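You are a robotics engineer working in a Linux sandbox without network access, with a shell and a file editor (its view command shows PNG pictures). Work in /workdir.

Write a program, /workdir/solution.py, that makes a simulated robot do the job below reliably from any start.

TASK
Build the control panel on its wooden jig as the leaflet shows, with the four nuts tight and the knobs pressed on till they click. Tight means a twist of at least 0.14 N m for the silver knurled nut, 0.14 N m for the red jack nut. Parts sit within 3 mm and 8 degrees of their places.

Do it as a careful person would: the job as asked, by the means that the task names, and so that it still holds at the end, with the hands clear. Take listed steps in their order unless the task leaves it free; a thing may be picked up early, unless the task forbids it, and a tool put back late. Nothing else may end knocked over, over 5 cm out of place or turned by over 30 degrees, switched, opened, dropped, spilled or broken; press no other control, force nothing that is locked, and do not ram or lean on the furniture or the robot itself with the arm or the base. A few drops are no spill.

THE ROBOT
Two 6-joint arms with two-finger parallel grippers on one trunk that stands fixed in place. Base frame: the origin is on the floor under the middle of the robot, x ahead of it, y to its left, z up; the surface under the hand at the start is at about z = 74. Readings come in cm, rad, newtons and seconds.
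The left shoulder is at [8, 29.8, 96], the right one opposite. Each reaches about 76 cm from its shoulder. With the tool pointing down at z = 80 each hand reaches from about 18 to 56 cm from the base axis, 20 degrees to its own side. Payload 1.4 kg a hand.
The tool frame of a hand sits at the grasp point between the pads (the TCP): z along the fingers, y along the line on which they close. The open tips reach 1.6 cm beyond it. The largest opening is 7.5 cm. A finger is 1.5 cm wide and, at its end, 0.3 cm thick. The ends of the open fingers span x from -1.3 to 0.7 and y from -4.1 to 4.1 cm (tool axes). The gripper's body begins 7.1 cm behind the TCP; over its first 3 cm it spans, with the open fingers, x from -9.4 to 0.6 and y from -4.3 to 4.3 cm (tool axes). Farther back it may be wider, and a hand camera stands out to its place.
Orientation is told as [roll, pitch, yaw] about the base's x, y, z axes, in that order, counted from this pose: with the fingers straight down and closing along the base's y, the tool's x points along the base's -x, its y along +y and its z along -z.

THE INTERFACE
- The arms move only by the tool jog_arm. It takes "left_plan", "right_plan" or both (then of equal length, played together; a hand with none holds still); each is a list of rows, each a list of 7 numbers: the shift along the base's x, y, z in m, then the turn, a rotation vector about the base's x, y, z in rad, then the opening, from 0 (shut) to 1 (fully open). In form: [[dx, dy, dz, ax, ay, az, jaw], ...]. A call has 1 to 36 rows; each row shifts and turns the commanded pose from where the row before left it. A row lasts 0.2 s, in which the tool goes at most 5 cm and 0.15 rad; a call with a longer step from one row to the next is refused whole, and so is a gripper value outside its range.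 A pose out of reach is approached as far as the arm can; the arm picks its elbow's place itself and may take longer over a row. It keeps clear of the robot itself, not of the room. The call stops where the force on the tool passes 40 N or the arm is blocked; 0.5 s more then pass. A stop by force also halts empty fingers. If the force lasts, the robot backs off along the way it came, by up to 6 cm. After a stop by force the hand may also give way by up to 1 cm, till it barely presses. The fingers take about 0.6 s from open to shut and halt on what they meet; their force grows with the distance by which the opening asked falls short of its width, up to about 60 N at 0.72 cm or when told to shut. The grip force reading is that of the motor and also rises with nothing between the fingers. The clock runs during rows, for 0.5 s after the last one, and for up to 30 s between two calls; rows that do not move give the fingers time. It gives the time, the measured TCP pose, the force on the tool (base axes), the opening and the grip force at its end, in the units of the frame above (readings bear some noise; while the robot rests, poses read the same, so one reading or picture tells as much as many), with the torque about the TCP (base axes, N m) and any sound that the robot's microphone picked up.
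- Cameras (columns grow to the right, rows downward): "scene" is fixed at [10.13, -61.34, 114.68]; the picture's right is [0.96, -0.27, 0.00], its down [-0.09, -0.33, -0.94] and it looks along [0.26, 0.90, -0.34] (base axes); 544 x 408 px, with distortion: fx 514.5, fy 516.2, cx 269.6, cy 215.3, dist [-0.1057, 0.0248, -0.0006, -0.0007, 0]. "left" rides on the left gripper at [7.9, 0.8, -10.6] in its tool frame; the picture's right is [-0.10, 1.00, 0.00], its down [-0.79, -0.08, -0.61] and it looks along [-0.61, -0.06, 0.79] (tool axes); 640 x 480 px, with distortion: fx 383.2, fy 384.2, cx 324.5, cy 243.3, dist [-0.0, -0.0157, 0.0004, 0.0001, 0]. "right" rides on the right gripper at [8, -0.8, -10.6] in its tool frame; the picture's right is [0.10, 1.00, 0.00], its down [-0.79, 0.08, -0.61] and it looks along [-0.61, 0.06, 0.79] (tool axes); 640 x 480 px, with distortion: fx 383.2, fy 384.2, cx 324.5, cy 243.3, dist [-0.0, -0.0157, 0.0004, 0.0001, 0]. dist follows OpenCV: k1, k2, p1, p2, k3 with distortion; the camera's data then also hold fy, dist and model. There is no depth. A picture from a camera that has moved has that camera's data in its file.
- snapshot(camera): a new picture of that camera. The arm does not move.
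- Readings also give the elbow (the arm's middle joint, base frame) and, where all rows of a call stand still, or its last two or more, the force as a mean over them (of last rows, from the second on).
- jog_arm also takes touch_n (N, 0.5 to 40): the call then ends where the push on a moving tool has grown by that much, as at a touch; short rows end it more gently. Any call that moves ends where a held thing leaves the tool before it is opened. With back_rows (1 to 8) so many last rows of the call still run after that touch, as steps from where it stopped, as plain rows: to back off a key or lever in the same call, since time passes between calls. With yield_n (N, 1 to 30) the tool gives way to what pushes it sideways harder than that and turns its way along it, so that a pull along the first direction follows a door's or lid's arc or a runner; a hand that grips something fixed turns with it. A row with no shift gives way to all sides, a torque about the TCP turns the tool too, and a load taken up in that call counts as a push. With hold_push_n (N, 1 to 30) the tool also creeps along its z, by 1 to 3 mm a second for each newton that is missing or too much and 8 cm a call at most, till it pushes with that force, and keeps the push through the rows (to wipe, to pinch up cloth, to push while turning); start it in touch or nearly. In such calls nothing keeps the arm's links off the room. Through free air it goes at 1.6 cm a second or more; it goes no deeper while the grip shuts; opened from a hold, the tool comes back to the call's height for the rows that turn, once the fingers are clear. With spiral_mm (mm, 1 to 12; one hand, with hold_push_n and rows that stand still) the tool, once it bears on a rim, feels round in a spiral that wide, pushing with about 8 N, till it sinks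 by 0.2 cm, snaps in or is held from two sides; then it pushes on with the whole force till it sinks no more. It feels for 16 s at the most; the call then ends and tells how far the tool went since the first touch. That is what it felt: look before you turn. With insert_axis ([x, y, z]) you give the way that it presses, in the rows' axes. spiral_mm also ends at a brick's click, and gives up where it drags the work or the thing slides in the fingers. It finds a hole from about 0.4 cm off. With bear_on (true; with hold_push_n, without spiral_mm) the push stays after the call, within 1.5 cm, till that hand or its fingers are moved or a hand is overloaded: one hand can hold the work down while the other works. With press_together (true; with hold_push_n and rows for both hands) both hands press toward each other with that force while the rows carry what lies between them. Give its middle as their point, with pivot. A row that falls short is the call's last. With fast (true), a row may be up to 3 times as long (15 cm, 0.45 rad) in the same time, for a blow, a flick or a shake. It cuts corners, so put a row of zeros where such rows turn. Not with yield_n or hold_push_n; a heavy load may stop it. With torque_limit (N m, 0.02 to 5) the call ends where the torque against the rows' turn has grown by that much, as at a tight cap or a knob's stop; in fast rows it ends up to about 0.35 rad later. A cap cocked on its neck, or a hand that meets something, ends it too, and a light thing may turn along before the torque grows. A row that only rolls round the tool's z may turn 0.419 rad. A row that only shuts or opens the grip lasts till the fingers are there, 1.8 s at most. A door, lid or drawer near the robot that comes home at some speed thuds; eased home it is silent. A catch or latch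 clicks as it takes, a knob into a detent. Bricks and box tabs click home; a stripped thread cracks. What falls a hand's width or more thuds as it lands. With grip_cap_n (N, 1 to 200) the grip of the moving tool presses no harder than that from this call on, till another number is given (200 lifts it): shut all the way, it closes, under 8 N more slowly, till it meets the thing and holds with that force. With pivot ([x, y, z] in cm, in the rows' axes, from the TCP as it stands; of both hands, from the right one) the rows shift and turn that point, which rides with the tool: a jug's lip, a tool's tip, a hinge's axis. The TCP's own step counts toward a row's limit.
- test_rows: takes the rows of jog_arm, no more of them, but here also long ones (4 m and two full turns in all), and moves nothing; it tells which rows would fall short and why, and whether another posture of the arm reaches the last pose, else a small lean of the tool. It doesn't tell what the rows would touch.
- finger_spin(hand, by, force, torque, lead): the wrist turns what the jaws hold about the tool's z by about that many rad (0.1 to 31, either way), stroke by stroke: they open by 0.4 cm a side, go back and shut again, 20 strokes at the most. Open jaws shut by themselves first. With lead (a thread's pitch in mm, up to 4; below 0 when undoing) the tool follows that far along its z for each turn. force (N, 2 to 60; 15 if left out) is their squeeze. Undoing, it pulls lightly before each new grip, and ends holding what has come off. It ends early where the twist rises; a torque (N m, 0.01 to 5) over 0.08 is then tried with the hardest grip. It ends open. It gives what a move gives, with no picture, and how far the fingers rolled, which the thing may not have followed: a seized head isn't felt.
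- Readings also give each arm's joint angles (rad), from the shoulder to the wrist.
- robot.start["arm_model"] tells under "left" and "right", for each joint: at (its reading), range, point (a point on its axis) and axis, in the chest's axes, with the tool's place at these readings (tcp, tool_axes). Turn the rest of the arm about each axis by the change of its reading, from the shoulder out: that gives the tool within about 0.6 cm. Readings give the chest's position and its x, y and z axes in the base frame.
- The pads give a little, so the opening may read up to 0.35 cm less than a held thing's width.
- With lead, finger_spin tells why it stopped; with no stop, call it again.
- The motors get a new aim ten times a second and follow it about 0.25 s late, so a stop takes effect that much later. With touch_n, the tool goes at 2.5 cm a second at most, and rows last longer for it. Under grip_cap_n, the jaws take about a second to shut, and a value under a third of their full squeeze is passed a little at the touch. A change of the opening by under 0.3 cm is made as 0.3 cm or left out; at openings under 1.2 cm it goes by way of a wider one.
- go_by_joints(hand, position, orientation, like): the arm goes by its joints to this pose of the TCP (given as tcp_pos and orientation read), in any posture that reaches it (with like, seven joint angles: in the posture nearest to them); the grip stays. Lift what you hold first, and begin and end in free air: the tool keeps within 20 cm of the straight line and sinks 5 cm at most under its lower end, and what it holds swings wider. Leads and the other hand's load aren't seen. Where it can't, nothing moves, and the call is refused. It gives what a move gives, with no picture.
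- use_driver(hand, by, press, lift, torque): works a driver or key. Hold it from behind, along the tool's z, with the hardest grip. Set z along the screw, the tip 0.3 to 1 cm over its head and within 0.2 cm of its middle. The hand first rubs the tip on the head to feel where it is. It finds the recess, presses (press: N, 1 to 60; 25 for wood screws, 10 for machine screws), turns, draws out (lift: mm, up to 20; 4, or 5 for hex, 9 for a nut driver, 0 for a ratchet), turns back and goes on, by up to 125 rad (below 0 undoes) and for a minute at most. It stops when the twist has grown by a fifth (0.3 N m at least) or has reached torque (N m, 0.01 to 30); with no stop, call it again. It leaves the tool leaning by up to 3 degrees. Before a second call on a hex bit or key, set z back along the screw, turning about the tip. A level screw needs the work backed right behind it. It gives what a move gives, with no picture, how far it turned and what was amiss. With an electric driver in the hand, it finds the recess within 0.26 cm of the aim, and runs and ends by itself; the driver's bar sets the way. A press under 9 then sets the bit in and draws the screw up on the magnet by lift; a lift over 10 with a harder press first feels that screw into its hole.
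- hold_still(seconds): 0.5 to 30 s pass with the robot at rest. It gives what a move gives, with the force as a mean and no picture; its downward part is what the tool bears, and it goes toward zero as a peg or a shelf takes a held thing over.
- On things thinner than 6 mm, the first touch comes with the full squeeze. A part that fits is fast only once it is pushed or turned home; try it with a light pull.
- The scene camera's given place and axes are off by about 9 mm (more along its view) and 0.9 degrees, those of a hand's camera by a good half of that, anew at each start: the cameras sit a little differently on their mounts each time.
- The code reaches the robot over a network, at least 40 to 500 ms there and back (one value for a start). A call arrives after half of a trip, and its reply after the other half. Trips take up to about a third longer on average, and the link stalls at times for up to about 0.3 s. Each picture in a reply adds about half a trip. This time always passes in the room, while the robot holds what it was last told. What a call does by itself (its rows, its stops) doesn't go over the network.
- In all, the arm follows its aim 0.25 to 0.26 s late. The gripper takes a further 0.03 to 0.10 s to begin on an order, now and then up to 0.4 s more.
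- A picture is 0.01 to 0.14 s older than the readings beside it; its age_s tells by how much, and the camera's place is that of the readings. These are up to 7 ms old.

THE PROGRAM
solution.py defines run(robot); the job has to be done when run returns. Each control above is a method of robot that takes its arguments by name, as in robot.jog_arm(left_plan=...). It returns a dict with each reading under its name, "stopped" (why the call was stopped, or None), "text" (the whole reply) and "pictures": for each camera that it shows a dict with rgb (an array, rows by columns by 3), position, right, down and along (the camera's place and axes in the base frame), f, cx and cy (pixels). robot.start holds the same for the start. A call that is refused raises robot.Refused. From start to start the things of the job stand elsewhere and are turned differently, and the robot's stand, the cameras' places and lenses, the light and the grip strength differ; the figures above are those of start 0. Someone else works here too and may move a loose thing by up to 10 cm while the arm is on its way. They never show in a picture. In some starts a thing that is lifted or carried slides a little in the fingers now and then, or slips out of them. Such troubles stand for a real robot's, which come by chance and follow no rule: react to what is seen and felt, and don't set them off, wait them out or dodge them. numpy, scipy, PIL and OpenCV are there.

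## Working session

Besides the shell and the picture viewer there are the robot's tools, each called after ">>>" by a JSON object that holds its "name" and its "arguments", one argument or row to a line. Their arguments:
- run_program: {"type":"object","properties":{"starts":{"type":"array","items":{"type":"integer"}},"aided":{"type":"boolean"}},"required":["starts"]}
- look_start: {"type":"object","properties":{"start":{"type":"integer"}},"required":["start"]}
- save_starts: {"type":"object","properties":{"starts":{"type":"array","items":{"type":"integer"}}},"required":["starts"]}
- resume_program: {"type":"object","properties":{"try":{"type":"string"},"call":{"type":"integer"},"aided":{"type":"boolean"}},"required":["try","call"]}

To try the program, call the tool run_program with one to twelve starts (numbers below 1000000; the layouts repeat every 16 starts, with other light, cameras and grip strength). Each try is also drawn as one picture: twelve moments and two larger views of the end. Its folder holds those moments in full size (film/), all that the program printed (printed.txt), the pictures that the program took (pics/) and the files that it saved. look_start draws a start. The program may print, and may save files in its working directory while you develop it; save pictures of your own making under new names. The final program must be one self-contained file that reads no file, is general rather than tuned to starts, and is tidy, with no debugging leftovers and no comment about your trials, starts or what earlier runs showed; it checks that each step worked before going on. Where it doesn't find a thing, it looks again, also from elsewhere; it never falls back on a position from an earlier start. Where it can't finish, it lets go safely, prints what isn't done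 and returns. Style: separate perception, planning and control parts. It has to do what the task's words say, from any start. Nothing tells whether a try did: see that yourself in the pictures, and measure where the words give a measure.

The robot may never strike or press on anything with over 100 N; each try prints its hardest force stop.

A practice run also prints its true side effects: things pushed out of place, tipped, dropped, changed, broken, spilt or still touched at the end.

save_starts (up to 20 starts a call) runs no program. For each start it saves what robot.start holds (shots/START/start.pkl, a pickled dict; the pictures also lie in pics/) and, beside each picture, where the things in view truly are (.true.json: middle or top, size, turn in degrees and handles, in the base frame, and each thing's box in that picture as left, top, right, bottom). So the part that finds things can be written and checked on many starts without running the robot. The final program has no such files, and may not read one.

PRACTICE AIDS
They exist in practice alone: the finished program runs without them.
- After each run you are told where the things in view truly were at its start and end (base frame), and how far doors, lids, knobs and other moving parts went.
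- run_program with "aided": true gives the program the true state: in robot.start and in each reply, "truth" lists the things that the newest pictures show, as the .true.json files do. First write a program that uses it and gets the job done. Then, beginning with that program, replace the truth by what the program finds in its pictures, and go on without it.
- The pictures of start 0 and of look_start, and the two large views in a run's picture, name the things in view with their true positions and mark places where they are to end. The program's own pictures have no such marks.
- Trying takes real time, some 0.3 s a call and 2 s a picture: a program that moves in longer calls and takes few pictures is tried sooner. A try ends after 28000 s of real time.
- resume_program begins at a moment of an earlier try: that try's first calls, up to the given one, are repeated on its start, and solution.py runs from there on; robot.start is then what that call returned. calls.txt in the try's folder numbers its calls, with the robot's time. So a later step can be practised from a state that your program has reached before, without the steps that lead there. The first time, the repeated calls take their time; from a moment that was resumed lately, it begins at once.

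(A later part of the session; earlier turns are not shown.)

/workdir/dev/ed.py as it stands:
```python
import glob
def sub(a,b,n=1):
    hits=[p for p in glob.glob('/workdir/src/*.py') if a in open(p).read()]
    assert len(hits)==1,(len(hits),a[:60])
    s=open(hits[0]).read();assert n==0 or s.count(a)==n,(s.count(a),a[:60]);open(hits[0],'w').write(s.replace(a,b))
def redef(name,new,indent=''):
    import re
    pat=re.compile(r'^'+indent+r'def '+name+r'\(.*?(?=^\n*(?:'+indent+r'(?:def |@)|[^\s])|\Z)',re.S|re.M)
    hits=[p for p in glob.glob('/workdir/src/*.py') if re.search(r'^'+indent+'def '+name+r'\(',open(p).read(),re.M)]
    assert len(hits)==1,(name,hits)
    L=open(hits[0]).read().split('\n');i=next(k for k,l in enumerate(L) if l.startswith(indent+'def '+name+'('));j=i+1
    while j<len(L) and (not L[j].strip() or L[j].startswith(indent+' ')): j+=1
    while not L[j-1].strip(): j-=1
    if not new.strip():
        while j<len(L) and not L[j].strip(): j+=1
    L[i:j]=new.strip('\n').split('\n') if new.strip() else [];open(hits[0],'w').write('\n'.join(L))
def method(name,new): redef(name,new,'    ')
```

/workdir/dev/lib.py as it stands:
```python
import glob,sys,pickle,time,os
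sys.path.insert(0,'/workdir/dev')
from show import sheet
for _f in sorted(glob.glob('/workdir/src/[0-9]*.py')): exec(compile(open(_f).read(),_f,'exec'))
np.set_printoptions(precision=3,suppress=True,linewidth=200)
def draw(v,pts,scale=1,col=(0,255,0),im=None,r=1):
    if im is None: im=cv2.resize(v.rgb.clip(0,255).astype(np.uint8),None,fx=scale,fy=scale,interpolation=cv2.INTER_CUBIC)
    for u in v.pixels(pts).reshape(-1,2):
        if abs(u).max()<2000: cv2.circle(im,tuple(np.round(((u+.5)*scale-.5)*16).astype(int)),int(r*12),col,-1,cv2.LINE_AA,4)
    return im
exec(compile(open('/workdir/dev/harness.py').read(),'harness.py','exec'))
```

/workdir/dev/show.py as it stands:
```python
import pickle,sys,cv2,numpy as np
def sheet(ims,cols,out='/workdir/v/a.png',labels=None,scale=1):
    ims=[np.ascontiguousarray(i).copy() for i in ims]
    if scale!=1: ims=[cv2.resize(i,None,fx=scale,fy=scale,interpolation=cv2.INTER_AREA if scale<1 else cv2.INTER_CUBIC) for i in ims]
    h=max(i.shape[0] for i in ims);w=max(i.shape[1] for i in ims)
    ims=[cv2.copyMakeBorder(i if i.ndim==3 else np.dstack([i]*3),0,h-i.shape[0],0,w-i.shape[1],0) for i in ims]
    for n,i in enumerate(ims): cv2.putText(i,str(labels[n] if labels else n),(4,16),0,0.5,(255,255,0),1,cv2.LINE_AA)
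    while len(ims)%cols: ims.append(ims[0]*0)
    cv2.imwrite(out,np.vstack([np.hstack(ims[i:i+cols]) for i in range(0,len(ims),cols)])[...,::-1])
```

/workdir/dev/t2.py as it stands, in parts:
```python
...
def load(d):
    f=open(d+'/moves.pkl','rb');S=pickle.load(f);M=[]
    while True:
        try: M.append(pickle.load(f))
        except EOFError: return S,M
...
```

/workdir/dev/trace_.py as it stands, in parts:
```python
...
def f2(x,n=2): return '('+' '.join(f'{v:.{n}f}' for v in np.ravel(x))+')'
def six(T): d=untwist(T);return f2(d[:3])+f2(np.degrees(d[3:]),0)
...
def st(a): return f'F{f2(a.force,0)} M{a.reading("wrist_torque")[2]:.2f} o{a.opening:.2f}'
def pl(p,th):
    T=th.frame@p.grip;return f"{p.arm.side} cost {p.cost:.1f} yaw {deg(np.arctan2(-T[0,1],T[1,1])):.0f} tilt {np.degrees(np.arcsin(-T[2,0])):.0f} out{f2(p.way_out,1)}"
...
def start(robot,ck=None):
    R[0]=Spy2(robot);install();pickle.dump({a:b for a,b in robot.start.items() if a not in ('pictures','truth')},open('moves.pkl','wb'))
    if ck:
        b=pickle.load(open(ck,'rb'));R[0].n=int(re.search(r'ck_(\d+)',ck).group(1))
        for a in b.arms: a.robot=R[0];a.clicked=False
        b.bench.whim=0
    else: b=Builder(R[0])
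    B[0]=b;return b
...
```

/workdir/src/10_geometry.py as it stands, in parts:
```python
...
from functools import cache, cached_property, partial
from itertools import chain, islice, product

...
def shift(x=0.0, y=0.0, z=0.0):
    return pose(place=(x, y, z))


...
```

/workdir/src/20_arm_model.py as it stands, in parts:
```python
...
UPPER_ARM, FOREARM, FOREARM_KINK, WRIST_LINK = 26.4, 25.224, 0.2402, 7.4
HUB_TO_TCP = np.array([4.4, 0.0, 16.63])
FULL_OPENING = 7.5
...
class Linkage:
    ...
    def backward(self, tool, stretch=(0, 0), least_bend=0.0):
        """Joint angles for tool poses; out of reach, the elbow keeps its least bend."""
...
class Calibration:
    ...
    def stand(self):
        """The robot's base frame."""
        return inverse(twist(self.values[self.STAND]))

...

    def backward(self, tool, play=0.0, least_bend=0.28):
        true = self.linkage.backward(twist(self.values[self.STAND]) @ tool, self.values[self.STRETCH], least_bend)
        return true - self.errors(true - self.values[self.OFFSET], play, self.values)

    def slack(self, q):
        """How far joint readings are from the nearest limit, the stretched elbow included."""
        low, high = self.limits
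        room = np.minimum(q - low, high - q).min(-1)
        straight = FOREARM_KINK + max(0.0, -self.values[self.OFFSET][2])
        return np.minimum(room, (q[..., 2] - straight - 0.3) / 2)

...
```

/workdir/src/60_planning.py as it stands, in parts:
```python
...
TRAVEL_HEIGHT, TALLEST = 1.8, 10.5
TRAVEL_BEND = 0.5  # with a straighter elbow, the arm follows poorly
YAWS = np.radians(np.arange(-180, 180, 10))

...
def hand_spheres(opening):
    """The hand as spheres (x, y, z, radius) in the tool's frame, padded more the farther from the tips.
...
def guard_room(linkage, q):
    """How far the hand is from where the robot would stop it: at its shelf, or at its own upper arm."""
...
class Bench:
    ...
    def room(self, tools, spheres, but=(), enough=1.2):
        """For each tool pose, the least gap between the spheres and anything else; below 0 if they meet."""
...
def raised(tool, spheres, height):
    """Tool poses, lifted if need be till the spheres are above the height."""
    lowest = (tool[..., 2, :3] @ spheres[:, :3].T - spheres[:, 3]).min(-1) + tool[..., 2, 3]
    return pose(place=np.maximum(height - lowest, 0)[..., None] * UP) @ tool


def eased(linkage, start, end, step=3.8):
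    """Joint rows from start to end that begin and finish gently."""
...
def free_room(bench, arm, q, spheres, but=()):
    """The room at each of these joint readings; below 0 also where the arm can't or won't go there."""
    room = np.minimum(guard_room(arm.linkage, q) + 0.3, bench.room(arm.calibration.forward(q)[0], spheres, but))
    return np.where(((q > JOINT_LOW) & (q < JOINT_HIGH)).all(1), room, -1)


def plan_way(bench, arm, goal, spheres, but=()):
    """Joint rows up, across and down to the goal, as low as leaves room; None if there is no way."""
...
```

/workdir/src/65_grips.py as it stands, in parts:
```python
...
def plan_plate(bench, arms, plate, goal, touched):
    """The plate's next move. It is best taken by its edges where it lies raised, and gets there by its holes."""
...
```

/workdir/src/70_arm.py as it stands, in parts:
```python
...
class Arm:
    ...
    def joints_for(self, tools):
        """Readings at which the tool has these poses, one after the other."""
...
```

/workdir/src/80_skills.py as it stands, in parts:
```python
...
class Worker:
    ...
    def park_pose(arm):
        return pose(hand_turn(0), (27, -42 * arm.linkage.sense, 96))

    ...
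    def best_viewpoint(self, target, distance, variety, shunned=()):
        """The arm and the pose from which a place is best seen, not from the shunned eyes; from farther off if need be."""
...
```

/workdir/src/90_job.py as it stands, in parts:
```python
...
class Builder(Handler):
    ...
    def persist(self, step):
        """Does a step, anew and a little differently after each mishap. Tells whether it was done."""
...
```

View /workdir/runs/048_start479/0177a.png

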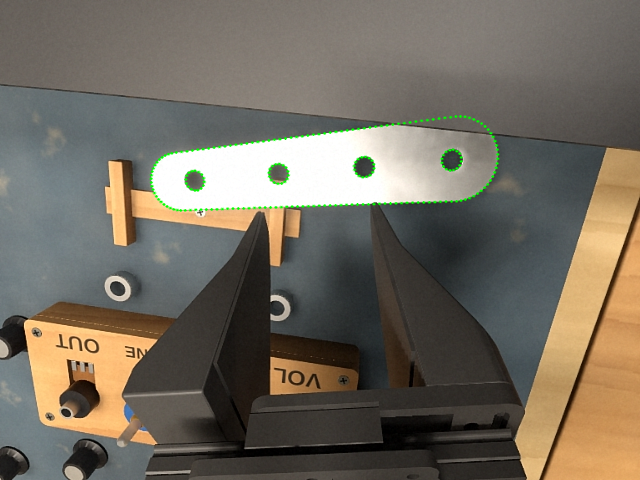

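```bash
cd /workdir && python dev/t11.py runs/048_start479; cat dev/trace_.py | head -120
```

```text
(-14.27 6.69 -1.45)(-4 -7 11) ['pla(-14.3 6.7)', 'sil(-6.0 4.8)', 'sil(-5.8 -5.0)', 'red(6.8 4.6)', 'sil(1.9 -18.2)', 'kno(10.9 -15.5)', 'kno(-1.0 -12.8)', 'kno(8.6 -8.7)']
rest ['(-11.2 0.0)0', '(-10.3 0.0)0', '(-9.7 0.0)0', '(-11.2 0.0)180', '(-10.3 0.0)180', '(-9.7 0.0)180'] mat ['(12 10)0', '(12 14)0', '(13 0)0', '(8 14)30', '(3 16)60', '(13 6)0', '(-1 16)-60', '(13 -4)0', '(-5 16)-30', '(-8 -16)30']
left here 0/0/-23:0.69,-0.1,0.1 0/0/-28:0.74,0.2,0.2 0/0/-35:0.65,0.5,0.2 4/0/-28:0.63,-0.2,0.2 4/0/-35:0.67,0.1,0.2 -4/0/-18:0.78,-0.2,0.1 -4/0/-23:0.77,0.3,0.1 -4/0/-28:0.71,0.6,0.2 -4/0/-35:0.62,0.9,0.2
left (-11.2 0.0) 0/0/-14:0.65,-0.1,0.6 0/0/-18:0.59,0.3,0.6 4/0/-14:0.69,-0.1,0.6 4/0/-18:0.63,0.2,0.6 -4/0/-14:0.59,-0.1,0.6 -4/0/-18:0.53,0.3,0.6
left (-10.3 0.0) 0/0/-14:0.63,-0.1,0.6 0/0/-18:0.57,0.5,0.5 0/0/-28:0.41,2.4,-0.1 4/0/-14:0.68,-0.1,0.6 4/0/-18:0.62,0.5,0.5 4/0/-28:0.45,2.4,-0.1 -4/0/-14:0.57,-0.0,0.6 -4/0/-18:0.51,0.5,0.5 -4/0/-28:0.35,2.4,-0.1
left (-9.7 0.0) 0/0/-14:0.62,0.1,0.8 0/0/-18:0.56,0.8,0.5 0/0/-23:0.48,1.8,0.2 0/0/-28:0.39,2.8,0.5 0/0/-35:0.27,4.3,-0.1 4/0/-14:0.67,0.1,0.8 4/0/-18:0.60,0.8,0.5 4/0/-23:0.52,1.8,0.2 4/0/-28:0.44,2.8,0.5 4/0/-35:0.32,4.3,-0.1 -4/0/-14:0.56,0.1,0.8 -4/0/-18:0.50,0.8,0.5 -4/0/-23:0.42,1.8,0.2 -4/0/-28:0.33,2.8,0.5 -4/0/-35:0.20,4.3,-0.1
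right here 0/0/-14:0.21,0.1,-0.1 0/0/-18:0.13,0.5,0.1 0/0/-23:0.02,1.0,0.1 -4/0/-14:0.34,0.4,0.1 -4/0/-18:0.27,0.8,0.1 -4/0/-23:0.18,1.3,0.1 -4/0/-28:0.09,1.7,0.2
right (-11.2 0.0) 0/0/-14:0.45,0.9,0.6 0/0/-18:0.41,1.5,0.6 4/0/-14:0.31,0.9,0.6 4/0/-18:0.28,1.6,0.6 -4/0/-14:0.56,0.8,0.6 -4/0/-18:0.50,1.5,0.6
right (-10.3 0.0) 0/0/-14:0.43,1.1,0.6 0/0/-18:0.39,1.9,0.5 0/0/-28:0.20,4.1,-0.1 4/0/-14:0.29,1.2,0.6 4/0/-18:0.25,2.0,0.5 4/0/-28:0.05,4.1,-0.1 -4/0/-14:0.54,1.1,0.6 -4/0/-18:0.48,1.9,0.5 -4/0/-28:0.30,4.0,-0.1
right (-9.7 0.0) 0/0/-14:0.42,1.4,0.8 0/0/-18:0.37,2.3,0.5 0/0/-23:0.28,3.4,0.2 0/0/-28:0.18,4.5,0.5 0/0/-35:0.03,6.1,-0.1 4/0/-14:0.28,1.5,0.8 4/0/-18:0.23,2.3,0.5 4/0/-23:0.14,3.4,0.2 4/0/-28:0.01,4.6,0.5 -4/0/-14:0.53,1.4,0.8 -4/0/-18:0.46,2.3,0.5 -4/0/-23:0.37,3.4,0.2 -4/0/-28:0.28,4.5,0.5 -4/0/-35:0.14,6.1,-0.1
---
left 0/0/-14:0.58,-1.0,-0.1 0/0/-18:0.62,-0.6,0.1 0/0/-23:0.69,-0.1,0.1 0/0/-28:0.74,0.2,0.2 0/0/-35:0.65,0.5,0.2
right 0/0/-14:0.21,0.1,-0.1 0/0/-18:0.13,0.5,0.1 0/0/-23:0.02,1.0,0.1
# development only: wraps the program with a log (log.txt), pictures of fits and checkpoints
from lib import *
import lib,functools,traceback
LOG=[None];R=[None];B=[None]
def log(*a):
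    if LOG[0] is None: LOG[0]=open('log.txt','a',buffering=1)
    print(f'[{R[0].n}]',*a,file=LOG[0])
def f2(x,n=2): return '('+' '.join(f'{v:.{n}f}' for v in np.ravel(x))+')'
def six(T): d=untwist(T);return f2(d[:3])+f2(np.degrees(d[3:]),0)
class Spy2(Spy):
    def __getattr__(s,name):
        if name.startswith('__'): raise AttributeError(name)
        f=getattr(s.r,name)
        def call(**k):
            x=f(**k);s.n+=1
            if x.get('truth') is not None: s.truth=x['truth']
            if name=='jog_arm':
                side='left' if 'left_plan' in k else 'right'
                pickle.dump((s.n,side,np.array(k[side+'_plan']),{a:b for a,b in k.items() if 'plan' not in a},{a:b for a,b in x.items() if a.startswith(side)},x.get('stopped'),'out of reach' in x['text']),open('moves.pkl','ab'))
            if x.get('stopped'): log('STOP',x['stopped'][:110])
            extra=[l for l in x.get('text','').split('\n') if l and not re.match(r'((left|right)_(tcp_pos|orientation|contact_force|wrist_torque|opening|finger_force|joint angles|elbow|mean force):|(left|right) joints allow|time|chest|truth|stopped|stops so far)',l)]
            if extra and name!='snapshot': log('TEXT',' | '.join(extra)[:200])
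            return x
        return call
def true_near(kind,place):
    if not R[0].truth: return ''
    T=[t for t in truth_things(R[0].truth,jig_of(layout())) if t.kind is kind]
    if not T: return ''
    t=min(T,key=lambda t:norm(t.place-place));return t
def err(kind,frame):
    t=true_near(kind,frame[:3,3])
    return '' if not t else 'err'+f2(frame[:3,3]-t.place,1)+(f'{deg(wrap(heading(frame)-heading(t.frame))):.0f}' if kind.has_tab or kind is PLATE else '')
def shot(tag,kind,view,fit):
    p=carry(fit.frame,part_edges(kind,fit.frame,view.eye[:3,3]).points);n=f'{R[0].n:04}{tag}'
    c=np.clip(view.pixels(fit.frame[None,:3,3]+[0,0,.7])[0],(110,90),(530,390)).astype(int)
    t=true_near(kind,fit.frame[:3,3]);pickle.dump(dict(view=pack(view),kind=kind,frame=fit.frame,true=t and t.frame,held=B[0].held,covers=B[0].covers()),open(n+'.pkl','wb'))
    if kind is PLATE: sv(n,view,p,scale=1)
    else: sv(n,view,p,crop=(c[0]-105,c[1]-80,c[0]+105,c[1]+80),scale=3)
def after(cls,name,fn):
    old=getattr(cls,name)
    def new(*a,**k):
        r=old(*a,**k);fn(r,*a,**k);return r
    setattr(cls,name,new)
def before(cls,name,fn):
    old=getattr(cls,name)
    def new(*a,**k):
        fn(*a,**k);return old(*a,**k)
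    setattr(cls,name,new)
def st(a): return f'F{f2(a.force,0)} M{a.reading("wrist_torque")[2]:.2f} o{a.opening:.2f}'
def pl(p,th):
    T=th.frame@p.grip;return f"{p.arm.side} cost {p.cost:.1f} yaw {deg(np.arctan2(-T[0,1],T[1,1])):.0f} tilt {np.degrees(np.arcsin(-T[2,0])):.0f} out{f2(p.way_out,1)}"
def install():
    after(lib,'measure_again',lambda f,th,v,c:(log(' again',f'{f.share():.2f}',f2(f.values[:3]),'jig',int(v.on_jig),err(th.kind,f.frame)),shot('a',th.kind,v,f)))
    after(lib,'measure_held',lambda f,k,h,v,c:(log(' held',f'{f.share():.2f}/{f.share(TAB_EDGE):.2f}',six(inverse(v.tool@h)@f.frame),'jig',int(v.on_jig),f2(B[0].out.drift),err(k,f.frame)),shot('h',k,v,f)))
    after(lib,'measure_seated',lambda f,k,s,v,c,h=0:(log(' seated',f'{f.share():.2f}',six(inverse(s)@f.frame),'jig',int(v.on_jig),err(k,f.frame)),shot('s',k,v,f)))
    before(Handler,'take_hold',lambda s,th,p:log('pick' if p.final else 'relay',th.kind.name,f2(th.place,1),pl(p,th)))
    after(Arm,'come_down',lambda r,a,T,*w:log(' down',f2((a.tool-T)[:3,3]),st(a)))
    after(Arm,'set_jaw',lambda r,a,o,**k:o==0 and (k.get('grip_cap_n')!=45 or not 1.5<a.opening<2.15) and log(' shut',st(a)))
    after(Handler,'move_load',lambda r,s,T,*a:log('  load',f'z{T[2,3]:.2f}',six(inverse(upright(T[:3,3]))@s.out.tool@s.held@upright((0,0,0),-heading(T))),st(s.out)))
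    before(Builder,'feel_round',lambda s,T,r,k:log('  round',r,k))
    after(Builder,'stroke',lambda r,s,g,T,l,*a,**k:l>0 and log('  stroke',f'{r[0]:.2f}/{l:.2f}',st(s.out)))
    after(lib,'plan_strokes',lambda r,*a:log('strokes',r and (r[0].side,deg(np.arcsin(-r[1][2,0])),round(r[2],1))))
    after(Handler,'survey',lambda r,s,w:log('survey',*[t.kind.name[:3]+f2(t.place[:2],0)+('!' if t.is_stray else '') for t in s.bench.loose],'missing',*[k.name[:3] for k in s.bench.missing()]))
    def true_stray(kind,place):
        T=[t for t in R[0].truth or [] if NAME.get(t['name']) is kind]
        if not T: return ''
        at=lambda t:np.array(t['centre'])-np.r_[jig_of(layout()),76.5]
        t=min(T,key=lambda t:norm(at(t)-place));return f"true{f2(at(t),1)}t{t['tilt']}"
    def stray(r,kind,place,views,covers,top=None):
        ev,p=r;log(' stray',kind.name[:3],f2(place,1),f'ev {ev:.1f}',p and f2(carry(p.frame,kind.middle),1)+f't{deg(lean(p.frame)):.0f}',true_stray(kind,place))
        near=clearest(views,place[None],covers,5)
        pickle.dump(dict(views=[pack(v) for v in near],kind=kind,place=place,covers=covers,true=true_stray(kind,place)),open(f'{R[0].n:04}x.pkl','wb'))
    after(lib,'measure_stray',stray)
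    after(lib,'plan_put_down',lambda r,b,a,k,h,o:log(' put down',r is not None and f2(r[:3,3],1)+f'lean {deg(lean(r)):.0f} tilt {deg(lean(r@inverse(h)@pose(np.diag([-1,1,-1])))):.0f}'))
    before(Mishap,'__init__',lambda s,*a:log('MISHAP',*a))
    def check(s,step):
        log('STEP',len(s.bench.fitted),f'cpu {time.process_time():.0f}');pickle.dump(s,open(f'ck_{R[0].n}.pkl','wb'))
    before(Builder,'persist',check)
def start(robot,ck=None):
    R[0]=Spy2(robot);install();pickle.dump({a:b for a,b in robot.start.items() if a not in ('pictures','truth')},open('moves.pkl','wb'))
    if ck:
        b=pickle.load(open(ck,'rb'));R[0].n=int(re.search(r'ck_(\d+)',ck).group(1))
        for a in b.arms: a.robot=R[0];a.clicked=False
        b.bench.whim=0
    else: b=Builder(R[0])
    B[0]=b;return b
def main(robot,ck=None,upto=13):
    b=start(robot,ck);undone=list(b.steps())[len(b.bench.fitted)+1 if ck else 0:upto]
    try:
        while undone and b.persist(undone[0][1]): undone.pop(0)
        b.persist(b.withdraw if undone else b.park);print('FAILED '+undone[0][0] if undone else 'done',R[0].n)
    except Exception as e: print('CRASH',undone[0][0] if undone else '',repr(e));log(traceback.format_exc())
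```

```bash
cd /workdir && for d in runs/*_start*; do s=${d##*start}; if [ $((s%16)) = 15 ] && [ -f $d/log.txt ]; then echo "== $d"; grep -A9 -m1 "relay plate\|pick plate" $d/log.txt | cut -c1-130; fi; done 2>/dev/null | tail -90
cat > dev/t12.py <<'EOF'
import sys,pickle,numpy as np,re,glob,time
sys.path.insert(0,'/workdir/dev')
from lib import *
import lib, trace_
from trace_ import pl,f2,six
b=pickle.load(open(sys.argv[1],'rb'));b.bench.whim=0;b.bench.unseen=[]
plate=[t for t in b.bench.loose if t.kind is PLATE][0]
print(six(plate.frame), b.out and b.out.side)
p=plan_plate(b.bench,b.arms,plate,PLATE_SEAT,[b.bench.jig]);print(pl(p,plate),f2(p.goal[:3,3]))
arm=p.arm;goal=shift(*p.way_out)@plate.frame@p.grip;sp=hand_spheres(p.grips.opening)
print('q now',f2(arm.q))
for dz in (0,1.2,2.4,5,8):
  for dx in (0,3,6):
    g=shift(dx,0,dz)@goal;q=arm.calibration.backward(g[None],0.0,TRAVEL_BEND)
    print(dz,dx,f2(q),f2(guard_room(arm.linkage,q)+.3),f2(b.bench.room(g[None],sp)),f2(arm.calibration.slack(q)))
print(plan_way(b.bench,arm,goal,sp) is not None)
EOF
python dev/t12.py runs/048_start479/ck_540.pkl
```

```text
== runs/019_start15
== runs/023_start111
[193] relay plate (-14.2 6.7 -1.6) left cost 2.8 yaw 10 tilt -24 out(1.9 0.7 4.5)
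[195]  again 0.89 (0.01 -0.01 0.09) jig 1 err(-0.0 -0.0 -0.0)1
[199]  down (-0.04 -0.04 0.04) F(-1 -0 2) M-0.03 o4.17
[200]  shut F(0 1 1) M0.00 o3.30
[202]  held 0.91/0.00 (0.05 0.01 0.06)(-1 4 1) jig 1 (0.02 0.00 0.01) err(0.0 0.0 -0.0)-0
[204]  held 0.93/0.00 (-0.00 -0.00 0.02)(0 0 0) jig 0 (0.00 0.00 0.00) err(-0.0 -0.1 -0.1)0
[208]  down (0.01 -0.03 0.15) F(-1 0 3) M-0.01 o3.30
[210] pick plate (-10.3 0.0 -1.3) right cost 1.0 yaw 90 tilt 0 out(0.0 0.0 4.5)
[213]  again 0.89 (0.01 -0.04 -0.05) jig 1 err(0.0 -0.0 -0.1)-0
[217]  down (-0.17 -0.03 0.08) F(-1 -1 0) M0.06 o4.80
== runs/024_start127
[167] relay plate (-14.3 6.7 -1.5) left cost 2.8 yaw 10 tilt -22 out(0.0 0.0 4.5)
[169]  again 0.82 (-0.07 -0.01 -0.04) jig 0 err(-0.1 -0.0 -0.1)1
[169] relay plate (-14.3 6.7 -1.6) left cost 2.5 yaw 10 tilt -18 out(0.0 0.0 4.5)
[171]  again 0.63 (0.01 -0.01 0.04) jig 0 err(-0.1 -0.0 -0.0)1
[174]  down (0.04 -0.03 0.04) F(0 -0 3) M-0.02 o4.16
[175]  shut F(-0 1 1) M-0.01 o3.32
[177]  held 0.72/0.00 (0.01 0.02 -0.04)(-0 -1 -0) jig 0 (0.00 0.00 0.00) err(-0.1 0.1 -0.0)1
[179]  held 0.90/0.00 (0.00 -0.01 -0.00)(0 -0 0) jig 0 (0.00 0.00 0.00) err(-0.1 -0.0 -0.0)0
[183]  down (-0.62 0.13 0.69) F(-2 2 28) M0.19 o3.32
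[185] pick plate (-10.3 0.0 -1.3) right cost 1.0 yaw 90 tilt 0 out(0.0 0.0 4.5)
== runs/047_start447
[171] relay plate (-14.3 6.7 -1.5) left cost 3.2 yaw 10 tilt -22 out(1.7 0.7 4.5)
[173]  again 0.89 (0.03 -0.01 -0.05) jig 1 err(-0.0 -0.0 -0.1)1
[177]  down (-0.03 0.11 0.12) F(1 2 6) M-0.01 o4.15
[178]  shut F(1 1 5) M0.02 o3.29
[180]  held 0.91/0.00 (-0.01 0.02 0.02)(0 1 0) jig 1 (0.02 0.01 0.00) err(0.0 0.1 -0.0)0
[182]  held 0.91/0.00 (-0.00 -0.00 0.01)(0 0 0) jig 0 (0.00 0.00 0.00) err(-0.1 0.1 -0.1)-0
[184] STOP stopped in row 1 (left hand): the force on the tool passed its limit at 45 N (the readings are from after the 
[184] MISHAP stopped in row 1 (left hand): the force on the tool passed its limit at 45 N (the readings are from after the stop); 
[185]  put down (-11.2 0.0 -1.3)lean 0 tilt 27
[187]  held 0.91/0.00 (0.00 0.00 -0.00)(0 0 0) jig 0 (0.00 0.00 0.00) err(-0.1 0.0 -0.1)0
== runs/048_start479
[175] relay plate (-14.3 6.7 -1.5) left cost 3.0 yaw 10 tilt -21 out(1.7 0.7 4.5)
[177]  again 0.86 (0.04 0.00 -0.13) jig 1 err(-0.0 -0.0 -0.1)1
[181]  down (-0.31 -0.12 0.24) F(3 1 10) M-0.02 o4.17
[182]  shut F(1 -0 2) M0.01 o0.00
[183]  shut F(0 -0 2) M0.00 o0.00
[188]  down (0.01 0.03 0.03) F(5 4 14) M0.09 o4.15
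[189]  shut F(1 0 -0) M0.03 o0.00
[190]  shut F(-0 -1 -1) M0.04 o0.00
[191] MISHAP the fingers missed the plate
[200]  seated 0.92 (0.05 -0.04 0.03)(0 -0 0) jig 1 err(-0.0 -0.0 0.0)0
(-15.54 6.84 -2.30)(0 0 -0) right
right cost 5.5 yaw -0 tilt -18 out(0.0 0.0 4.5) (-10.30 0.00 -1.30)
q now (-0.45 0.03 1.87 1.26 1.56 -0.50)
0 0 (1.13 1.20 0.73 1.36 1.26 1.06) (0.25) (0.23) (0.10)
0 3 (1.08 1.21 0.73 1.37 1.26 1.01) (2.54) (1.20) (0.10)
0 6 (1.03 1.21 0.73 1.38 1.27 0.96) (4.57) (1.20) (0.10)
1.2 0 (1.13 1.18 0.73 1.38 1.26 1.06) (0.20) (0.03) (0.10)
1.2 3 (1.08 1.19 0.73 1.40 1.26 1.01) (2.48) (1.20) (0.10)
1.2 6 (1.03 1.19 0.73 1.41 1.27 0.96) (4.59) (1.20) (0.10)
2.4 0 (1.13 1.16 0.73 1.41 1.26 1.06) (0.14) (0.04) (0.09)
2.4 3 (1.08 1.16 0.73 1.42 1.26 1.01) (2.42) (1.20) (0.08)
2.4 6 (1.03 1.17 0.73 1.43 1.27 0.96) (4.52) (1.20) (0.07)
5 0 (1.13 1.11 0.73 1.46 1.26 1.06) (-0.04) (0.04) (0.04)
5 3 (1.08 1.12 0.73 1.47 1.26 1.01) (2.23) (1.20) (0.03)
5 6 (1.03 1.12 0.73 1.47 1.27 0.96) (4.33) (1.20) (0.03)
8 0 (1.13 1.05 0.73 1.51 1.26 1.06) (1.16) (0.89) (-0.01)
8 3 (1.08 1.06 0.73 1.52 1.26 1.01) (2.11) (1.20) (-0.02)
8 6 (1.03 1.07 0.73 1.53 1.27 0.96) (4.06) (1.20) (-0.03)
False
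```

```bash
cd /workdir && cat > dev/e53.py <<'EOF'
import sys; sys.path.insert(0,'/workdir/dev')
from ed import *
redef('plan_way','''
def way_corners(arm, goal, ends, spheres, height, detour):
    """Joint readings above both ends of a way; a detour also leads so far toward the middle of the table."""
    tops = [raised(tool, spheres, height) for tool in (arm.tool, goal)]
    inward = [shift(x=np.clip(-4 - top[0, 3], -detour, detour)) @ top for top in tops] if detour else []
    low, high = arm.calibration.limits
    corners = arm.calibration.backward(np.array([tops[0], *inward, tops[1]]), 0.0, TRAVEL_BEND).clip(low + 0.03, high - 0.03)
    for k, tool in ((0, arm.tool), (-1, goal)):
        if detour and np.allclose(tops[k], tool):
            corners[k] = ends[k]
    return corners


def plan_way(bench, arm, goal, spheres, but=()):
    """Joint rows up, across and down to the goal, as low as leaves room; None if there is no way."""
    ends = np.array([arm.q, arm.joints_for(goal[None])[0]])
    need = np.minimum(0.6, free_room(bench, arm, ends, spheres, but) - 0.1)
    for detour, higher in product((0, 3, 6), (0, 1.2, 2.4, 3.4, 5, 8)):
        corners = way_corners(arm, goal, ends, spheres, TRAVEL_HEIGHT + higher, detour)
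        across = np.vstack([np.linspace(a, b, 2 + int(25 * np.abs(b - a).max())) for a, b in pairwise(corners)])
        gone = np.abs(across[:, None] - ends).max(-1)
        if (free_room(bench, arm, across, spheres, but) > np.minimum(0.6, (need + gone).min(1))).all():
            *legs, last_leg = pairwise([ends[0], *corners, ends[1]])
            legs = [(a, b) for a, b in legs if np.abs(b - a).max() > 0.003] + [last_leg]
            return np.vstack([eased(arm.linkage, a, b) for a, b in legs])
    return None
''')
sub("from itertools import chain, islice, product","from itertools import chain, islice, pairwise, product")
EOF
python dev/e53.py && python dev/t12.py runs/048_start479/ck_540.pkl | tail -1; ls runs/048_start479/ck*; grep -n "" runs/048_start479/calls.txt | sed -n '174,177p;190,194p;232,236p;538,543p' | cut -c1-150; ls dev/*.py | tr '\n' ' '; cat dev/sol_res*.py 2>/dev/null
```

```text
True
runs/048_start479/ck_0.pkl
runs/048_start479/ck_115.pkl
runs/048_start479/ck_154.pkl
runs/048_start479/ck_175.pkl
runs/048_start479/ck_51.pkl
runs/048_start479/ck_540.pkl
runs/048_start479/ck_96.pkl
174:174 370.1 s jog_arm
175:175 370.4 s snapshot
176:176 376.6 s jog_arm
177:177 376.9 s snapshot
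190:190 395.8 s jog_arm
191:191 397.1 s jog_arm
192:192 399.0 s jog_arm
193:193 402.3 s jog_arm
194:194 402.6 s snapshot
232:232 509.9 s jog_arm
233:233 510.2 s snapshot
234:234 523.2 s jog_arm
235:235 525.3 s jog_arm
236:236 526.4 s jog_arm
538:538 1419.5 s jog_arm
539:539 1419.9 s snapshot
540:540 1433.1 s jog_arm
541:541 1434.2 s jog_arm
542:542 1435.4 s jog_arm
dev/base0.py dev/built_033.py dev/c1.py dev/c2.py dev/cal.py dev/core1.py dev/d1.py dev/d2.py dev/d3.py dev/d3b.py dev/d4.py dev/d5.py dev/d6.py dev/drops.py dev/e1.py dev/e2.py dev/e3.py dev/e4.py dev/e40.py dev/e41.py dev/e42.py dev/e43.py dev/e44.py dev/e45.py dev/e46.py dev/e47.py dev/e48.py dev/e49.py dev/e5.py dev/e50.py dev/e51.py dev/e52.py dev/e53.py dev/e6.py dev/e7.py dev/e8.py dev/e9.py dev/ed.py dev/exp.py dev/fake.py dev/fing1.py dev/fing2.py dev/g1.py dev/g2.py dev/g3.py dev/g4.py dev/g5.py dev/h1.py dev/harness.py dev/inject.py dev/inject2.py dev/jig1.py dev/jig2.py dev/jig3.py dev/kin2.py dev/kin3.py dev/lib.py dev/p1.py dev/p2.py dev/p3.py dev/p4.py dev/p5.py dev/part1.py dev/part2.py dev/plate1.py dev/r1.py dev/rep.py dev/s1.py dev/s2.py dev/s3.py dev/s4.py dev/s5.py dev/show.py dev/sol_ck.py dev/sol_dev.py dev/sol_inj.py dev/t1.py dev/t10.py dev/t11.py dev/t12.py dev/t2.py dev/t3.py dev/t4.py dev/t5.py dev/t6.py dev/t7.py dev/t8.py dev/t9.py dev/trace_.py 
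```

```bash
cd /workdir && cat dev/sol_ck.py; cat > solution.py <<'EOF'
import sys; sys.path.insert(0,'/workdir/dev')
import trace_ as T
def run(robot):
    b=T.start(robot,'/workdir/runs/048_start479/ck_540.pkl'); b.arms[0].state.update(robot.start)
    b.bench.unseen=[]
    print(b.persist(b.lay_plate))
EOF
```

```text
import sys; sys.path.insert(0,'/workdir/dev')
import trace_ as T
from trace_ import *
def run(robot):
    old=Arm.send
    def sd(a,aims,**k):
        q0=a.q
        try: return old(a,aims,**k)
        finally:
            if T.R[0].n>=165:
                log(a.state['text'])
                log('q0',f2(q0),'q',f2(a.q),'tool',f2(a.tool[:3,3]))
                sp=hand_spheres(a.opening)
                for T_ in aims:
                    q=a.linkage.backward(T_)
                    log('   ',f2(T_[:3,3],1),f2(q),f2(guard_room(a.linkage,q[None])),f2(free_room(T.B[0].bench,a,q[None],sp)),f2(a.calibration.forward(q)[0][:3,3],1))
                pickle.dump(dict(aims=aims,b=T.B[0]),open(f'send_{T.R[0].n}.pkl','wb'))
            if T.R[0].n>=167: raise KeyboardInterrupt
    Arm.send=sd
    try: T.main(robot,ck='/workdir/runs/034_start205/ck_156.pkl')
    except KeyboardInterrupt: pass
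```

>>> {"name": "resume_program", "arguments": {
  "try": "048_start479",
  "call": 540,
  "aided": true
}}

```text
start 479: the program ran to its end; ended at 1861 s after 162 calls; force stops 0; side effects: none; picture: runs/049_start479/film.png
truly, at the start (base frame, cm): large volume potentiometer middle [26.6, 16.2, 75.8], turned 27.0 degrees; large volume potentiometer middle [34.8, 18.0, 75.8], turned -22.0 degrees; blue tone potentiometer middle [18.9, 24.6, 75.8], turned 140.0 degrees; black jack socket middle [45.4, 13.2, 75.0], turned 140.0 degrees; tapered control panel middle [18.9, 11.7, 74.9], turned -80.0 degrees; silver knurled nut middle [35.0, -13.1, 74.4], turned -174.0 degrees; silver knurled nut middle [27.3, 0.0, 74.4], turned 28.0 degrees; silver knurled nut middle [27.1, 9.8, 74.4], turned 132.0 degrees; red jack nut middle [39.9, 9.7, 74.4], turned 133.0 degrees; black skirted knob middle [44.0, -10.5, 74.9], turned -76.0 degrees; black skirted knob middle [41.7, -3.7, 74.9], turned 47.0 degrees; black skirted knob middle [32.1, -7.7, 74.9], turned -84.0 degrees; steel pole piece middle [27.0, -23.0, 75.8], turned -90.0 degrees; steel pole piece middle [31.0, -23.0, 75.8], turned -90.0 degrees; steel pole piece middle [35.0, -23.0, 75.8], turned -90.0 degrees; steel pole piece middle [27.0, -27.0, 75.8], turned -90.0 degrees
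truly, at the end (base frame, cm): large volume potentiometer middle [33.4, 7.2, 77.7], turned -90.0 degrees; large volume potentiometer middle [33.5, 11.6, 77.7], turned -90.0 degrees; blue tone potentiometer middle [33.4, 2.8, 77.7], turned -90.0 degrees; black jack socket middle [33.4, -1.6, 76.9], turned -90.0 degrees; tapered control panel middle [34.0, 5.0, 77.4], turned -90.0 degrees; silver knurled nut middle [35.0, -13.1, 74.4], turned -174.0 degrees; silver knurled nut middle [27.3, 0.0, 74.4], turned 28.0 degrees; silver knurled nut middle [27.1, 9.8, 74.4], turned 132.0 degrees; red jack nut middle [39.9, 9.7, 74.4], turned 133.0 degrees; black skirted knob middle [44.0, -10.5, 74.9], turned -76.0 degrees; black skirted knob middle [41.7, -3.7, 74.9], turned 47.0 degrees; black skirted knob middle [32.1, -7.7, 74.9], turned -84.0 degrees; short spreader middle [36.0, 50.8, 76.4], turned 0.0 degrees; leaflet middle [63.1, 4.3, 87.3], turned -89.0 degrees; steel pole piece middle [35.0, -23.0, 75.8], turned -90.0 degrees; steel pole piece middle [31.0, -23.0, 75.8], turned -90.0 degrees
Mishap: the hand has no free way
Mishap: the hand has no free way
Mishap: the plate doesn't sit in the fingers as it should
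True
```

```bash
cd /workdir && grep -v " seated" runs/049_start479/log.txt | cut -c1-170; ls runs/049_start479/*h.png
```

```text
[540] STEP 4 cpu 0
[540] relay plate (-15.5 6.8 -2.3) right cost 5.5 yaw -0 tilt -18 out(0.0 0.0 4.5)
[543]  again 0.02 (0.03 -0.11 0.01) jig 0 err(0.1 -0.2 0.0)-0
[543] MISHAP the hand has no free way
[544] MISHAP the hand has no free way
[589] survey pla(-16 7) sil(2 -18) sil(-6 -5) sil(-6 5) red(7 5) kno(-1 -13) kno(11 -16) kno(9 -9) missing
[589] relay plate (-15.6 6.8 -2.3) right cost 5.6 yaw -0 tilt -18 out(0.0 0.0 4.5)
[593]  again 0.03 (0.03 0.00 0.00) jig 0 err(0.1 -0.1 0.0)-0
[596]  again 0.89 (0.00 -0.04 -0.03) jig 0 err(0.0 -0.1 -0.0)-1
[602]  down (0.01 0.13 0.15) F(1 1 0) M0.02 o4.10
[603]  shut F(1 -0 -0) M0.01 o3.30
[605]  held 0.25/0.00 (0.02 -0.00 0.01)(-1 -0 0) jig 0 (0.00 0.00 0.00) err(-0.0 0.0 -0.1)-0
[605] MISHAP the plate doesn't sit in the fingers as it should
[606]  put down (-11.2 0.0 -1.3)lean 0 tilt 18
[608]  held 0.92/0.00 (-0.01 -0.01 0.09)(0 1 0) jig 1 (0.11 -0.06 0.01) err(0.0 0.0 -0.0)-0
[612]  down (-0.06 0.01 -0.03) F(-3 -3 0) M-0.01 o3.30
[658] survey pla(-11 0) sil(-6 -5) sil(-6 5) sil(2 -18) red(7 5) kno(-1 -13) kno(9 -9) kno(11 -15) missing
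[658] relay plate (-11.4 0.1 -1.3) right cost 2.3 yaw 0 tilt -17 out(0.0 0.0 4.5)
[661]  again 0.99 (0.01 0.01 0.02) jig 1 err(0.1 -0.0 -0.0)0
[664]  down (0.03 0.02 -0.03) F(0 -1 2) M0.02 o4.08
[665]  shut F(0 0 2) M0.04 o3.31
[667]  held 0.91/0.00 (0.07 -0.02 -0.05)(0 0 -0) jig 1 (0.01 -0.01 -0.01) err(0.1 -0.1 -0.0)0
[669]  held 0.91/0.00 (0.00 -0.00 -0.00)(0 0 0) jig 0 (0.00 0.00 0.00) err(-0.0 0.0 -0.1)-0
[673]  down (0.06 -0.00 0.06) F(1 -1 -1) M-0.01 o3.31
[675] pick plate (-10.3 0.0 -1.3) right cost 1.1 yaw 90 tilt 0 out(0.0 0.0 4.5)
[677]  again 0.96 (0.07 0.01 -0.10) jig 1 err(0.1 0.0 -0.1)0
[681]  down (0.04 -0.02 -0.02) F(-0 -0 1) M-0.01 o4.81
[682]  shut F(0 1 -0) M0.00 o3.58
[684]  held 0.80/0.00 (-0.00 -0.06 -0.01)(0 0 -0) jig 1 (-0.01 -0.02 -0.04) err(0.0 0.0 -0.1)-0
[687]  held 0.87/0.00 (-0.01 -0.04 -0.02)(0 -0 0) jig 1 (-0.02 -0.01 -0.04) err(-0.0 0.0 -0.2)0
[692]   load z2.50 (0.04 0.02 0.12)(0 -0 0) F(0 -0 0) M0.00 o3.58
[694]  held 0.91/0.00 (0.00 0.02 -0.01)(0 0 -0) jig 1 (-0.09 -0.08 -0.13) err(-0.0 0.1 -0.1)0
[699]   load z0.92 (-0.02 -0.02 0.16)(-0 0 0) F(-0 0 -1) M0.00 o3.58
runs/049_start479/0605h.png
runs/049_start479/0608h.png
runs/049_start479/0667h.png
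runs/049_start479/0669h.png
runs/049_start479/0684h.png
runs/049_start479/0687h.png
runs/049_start479/0694h.png
```

```bash
cd /workdir && cat > dev/t13.py <<'EOF'
import sys,pickle,numpy as np,re,glob,time
sys.path.insert(0,'/workdir/dev')
from lib import *
import lib, trace_
from trace_ import pl,f2,six
b=pickle.load(open('runs/048_start479/ck_540.pkl','rb'));b.bench.whim=0;b.bench.unseen=[]
f=open('runs/049_start479/moves.pkl','rb');st=pickle.load(f)
while True:
    m=pickle.load(f)
    if m[0]>542: break
    st.update(m[4])
b.arms[0].state.update(st)
plate=[t for t in b.bench.loose if t.kind is PLATE][0]
b.out=arm0=b.arms[1]
arm,tool=b.best_viewpoint(plate.place,19,0)
print(arm.side,six(tool),f2(arm0.q),six(arm0.tool))
for name,goal,sp in (('view',tool,hand_spheres(7.5)),('park',arm0.calibration.stand@b.park_pose(arm0),hand_spheres(4.1))):
    a=arm0
    ends=np.array([a.q,a.joints_for(goal[None])[0]]);print(name,free_room(b.bench,a,ends,sp), plan_way(b.bench,a,goal,sp) is not None)
    for d,h in ((0,0),(3,0),(3,3.4),(6,0),(6,5)):
        c=way_corners(a,goal,ends,sp,TRAVEL_HEIGHT+h,d)
        across = np.vstack([np.linspace(a_, b_, 2 + int(25 * np.abs(b_ - a_).max())) for a_, b_ in pairwise(c)])
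        print(d,h,f2(free_room(b.bench,a,across,sp)[:20],1))
EOF
python dev/t13.py
```

```text
right (-12.48 6.06 6.68)(178 0 -23) (1.14 1.25 0.64 1.40 1.26 1.07) (-15.59 11.54 3.49)(-0 -163 -0)
view [0.122 1.168] False
0 0 (-0.1 -0.3 -0.5 -0.7 -0.8 -1.0 -1.2 -1.3 -1.5 -1.6 -1.8 -1.9 -2.0 -2.1 -2.2 -2.3 -2.3 -2.4 -2.4 -2.5)
3 0 (-0.1 1.0 1.2 1.2 1.2 1.2 1.2 1.2 1.1 1.0 0.8 0.7 0.5 0.4 0.3 0.2 0.2 0.1 0.0 -0.0)
3 3.4 (-0.6 0.6 1.2 1.2 1.2 1.2 1.2 1.0 0.9 0.7 0.6 0.5 0.4 0.3 0.2 0.1 -0.0 -0.1 -0.1 -0.2)
6 0 (-0.1 1.2 1.2 1.2 1.2 1.2 1.2 1.2 1.2 1.2 1.2 1.2 1.2 1.2 1.2 1.2 1.2 1.2 1.2 1.2)
6 5 (-0.7 0.8 1.2 1.2 1.2 1.2 1.2 1.2 1.2 1.2 1.2 1.2 1.2 1.2 1.2 1.2 1.2 1.2 1.2 1.2)
park [0.201 1.2  ] False
0 0 (-0.1 1.2 1.2 1.2 1.2 1.2 1.2 1.2 1.2 1.2 1.2 1.2 1.2 1.2 1.2 1.2 1.2 1.2 1.2 1.2)
3 0 (-0.1 1.1 1.2 1.2 1.2 1.2 1.2 1.2 1.2 1.2 1.2 1.2 1.2 1.2 1.2 1.2 1.2 1.2 1.2 1.2)
3 3.4 (-0.6 0.6 1.2 1.2 1.2 1.2 1.2 1.2 1.2 1.2 1.2 1.2 1.2 1.2 1.2 1.2 1.2 1.2 1.2 1.2)
6 0 (-0.1 1.2 1.2 1.2 1.2 1.2 1.2 1.2 1.2 1.2 1.2 1.2 1.2 1.2 1.2 1.2 1.2 1.2 1.2 1.2)
6 5 (-0.7 0.9 1.2 1.2 1.2 1.2 1.2 1.2 1.2 1.2 1.2 1.2 1.2 1.2 1.2 1.2 1.2 1.2 1.2 1.2)
```

```bash
cd /workdir && cat > dev/e54.py <<'EOF'
import sys; sys.path.insert(0,'/workdir/dev')
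from ed import *
redef('way_corners','''
def way_corners(arm, goal, spheres, height, detour):
    """Joint readings above both ends of a way; a detour also leads so far toward the middle of the table."""
    tops, bends = [raised(tool, spheres, height) for tool in (arm.tool, goal)], TRAVEL_BEND
    if detour:
        tops[1:1] = [shift(x=np.clip(-4 - top[0, 3], -detour, detour)) @ top for top in tops]
        bends = np.array([LEAST_BEND, TRAVEL_BEND, TRAVEL_BEND, LEAST_BEND])
    low, high = arm.calibration.limits
    return arm.calibration.backward(np.array(tops), 0.0, bends).clip(low + 0.03, high - 0.03)
''')
sub("way_corners(arm, goal, ends, spheres,","way_corners(arm, goal, spheres,")
sub("least_bend=0.28)","least_bend=LEAST_BEND)")
sub("TRAVEL_BEND = 0.5  # with a straighter elbow, the arm follows poorly\n","")
sub("HUB_TO_TCP = ","LEAST_BEND, TRAVEL_BEND = 0.28, 0.5  # of the elbow; the straighter it is, the worse the arm follows\nHUB_TO_TCP = ")
EOF
python dev/e54.py; sed -i 's/way_corners(a,goal,ends,/way_corners(a,goal,/' dev/t13.py; python dev/t13.py;  python dev/t12.py runs/048_start479/ck_540.pkl | tail -1
```

```text
right (-12.48 6.06 6.68)(178 0 -23) (1.14 1.25 0.64 1.40 1.26 1.07) (-15.59 11.54 3.49)(-0 -163 -0)
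view [0.122 1.168] True
0 0 (-0.1 -0.3 -0.5 -0.7 -0.8 -1.0 -1.2 -1.3 -1.5 -1.6 -1.8 -1.9 -2.0 -2.1 -2.2 -2.3 -2.3 -2.4 -2.4 -2.5)
3 0 (-0.0 0.7 1.2 1.2 1.2 1.2 1.2 1.2 1.2 1.1 1.0 0.8 0.7 0.5 0.4 0.3 0.2 0.2 0.1 0.0)
3 3.4 (0.2 0.5 0.8 1.0 1.2 1.2 1.2 1.2 1.2 1.2 1.2 1.0 0.9 0.7 0.6 0.5 0.4 0.3 0.2 0.1)
6 0 (-0.0 1.2 1.2 1.2 1.2 1.2 1.2 1.2 1.2 1.2 1.2 1.2 1.2 1.2 1.2 1.2 1.2 1.2 1.2 1.2)
6 5 (0.4 1.0 1.2 1.2 1.2 1.2 1.2 1.2 1.2 1.2 1.2 1.2 1.2 1.2 1.2 1.2 1.2 1.2 1.2 1.2)
park [0.201 1.2  ] True
0 0 (-0.1 1.2 1.2 1.2 1.2 1.2 1.2 1.2 1.2 1.2 1.2 1.2 1.2 1.2 1.2 1.2 1.2 1.2 1.2 1.2)
3 0 (0.1 0.8 1.2 1.2 1.2 1.2 1.2 1.2 1.2 1.2 1.2 1.2 1.2 1.2 1.2 1.2 1.2 1.2 1.2 1.2)
3 3.4 (0.3 0.5 0.8 1.1 1.2 1.2 1.2 1.2 1.2 1.2 1.2 1.2 1.2 1.2 1.2 1.2 1.2 1.2 1.2 1.2)
6 0 (0.1 1.2 1.2 1.2 1.2 1.2 1.2 1.2 1.2 1.2 1.2 1.2 1.2 1.2 1.2 1.2 1.2 1.2 1.2 1.2)
6 5 (0.5 1.1 1.2 1.2 1.2 1.2 1.2 1.2 1.2 1.2 1.2 1.2 1.2 1.2 1.2 1.2 1.2 1.2 1.2 1.2)
True
```

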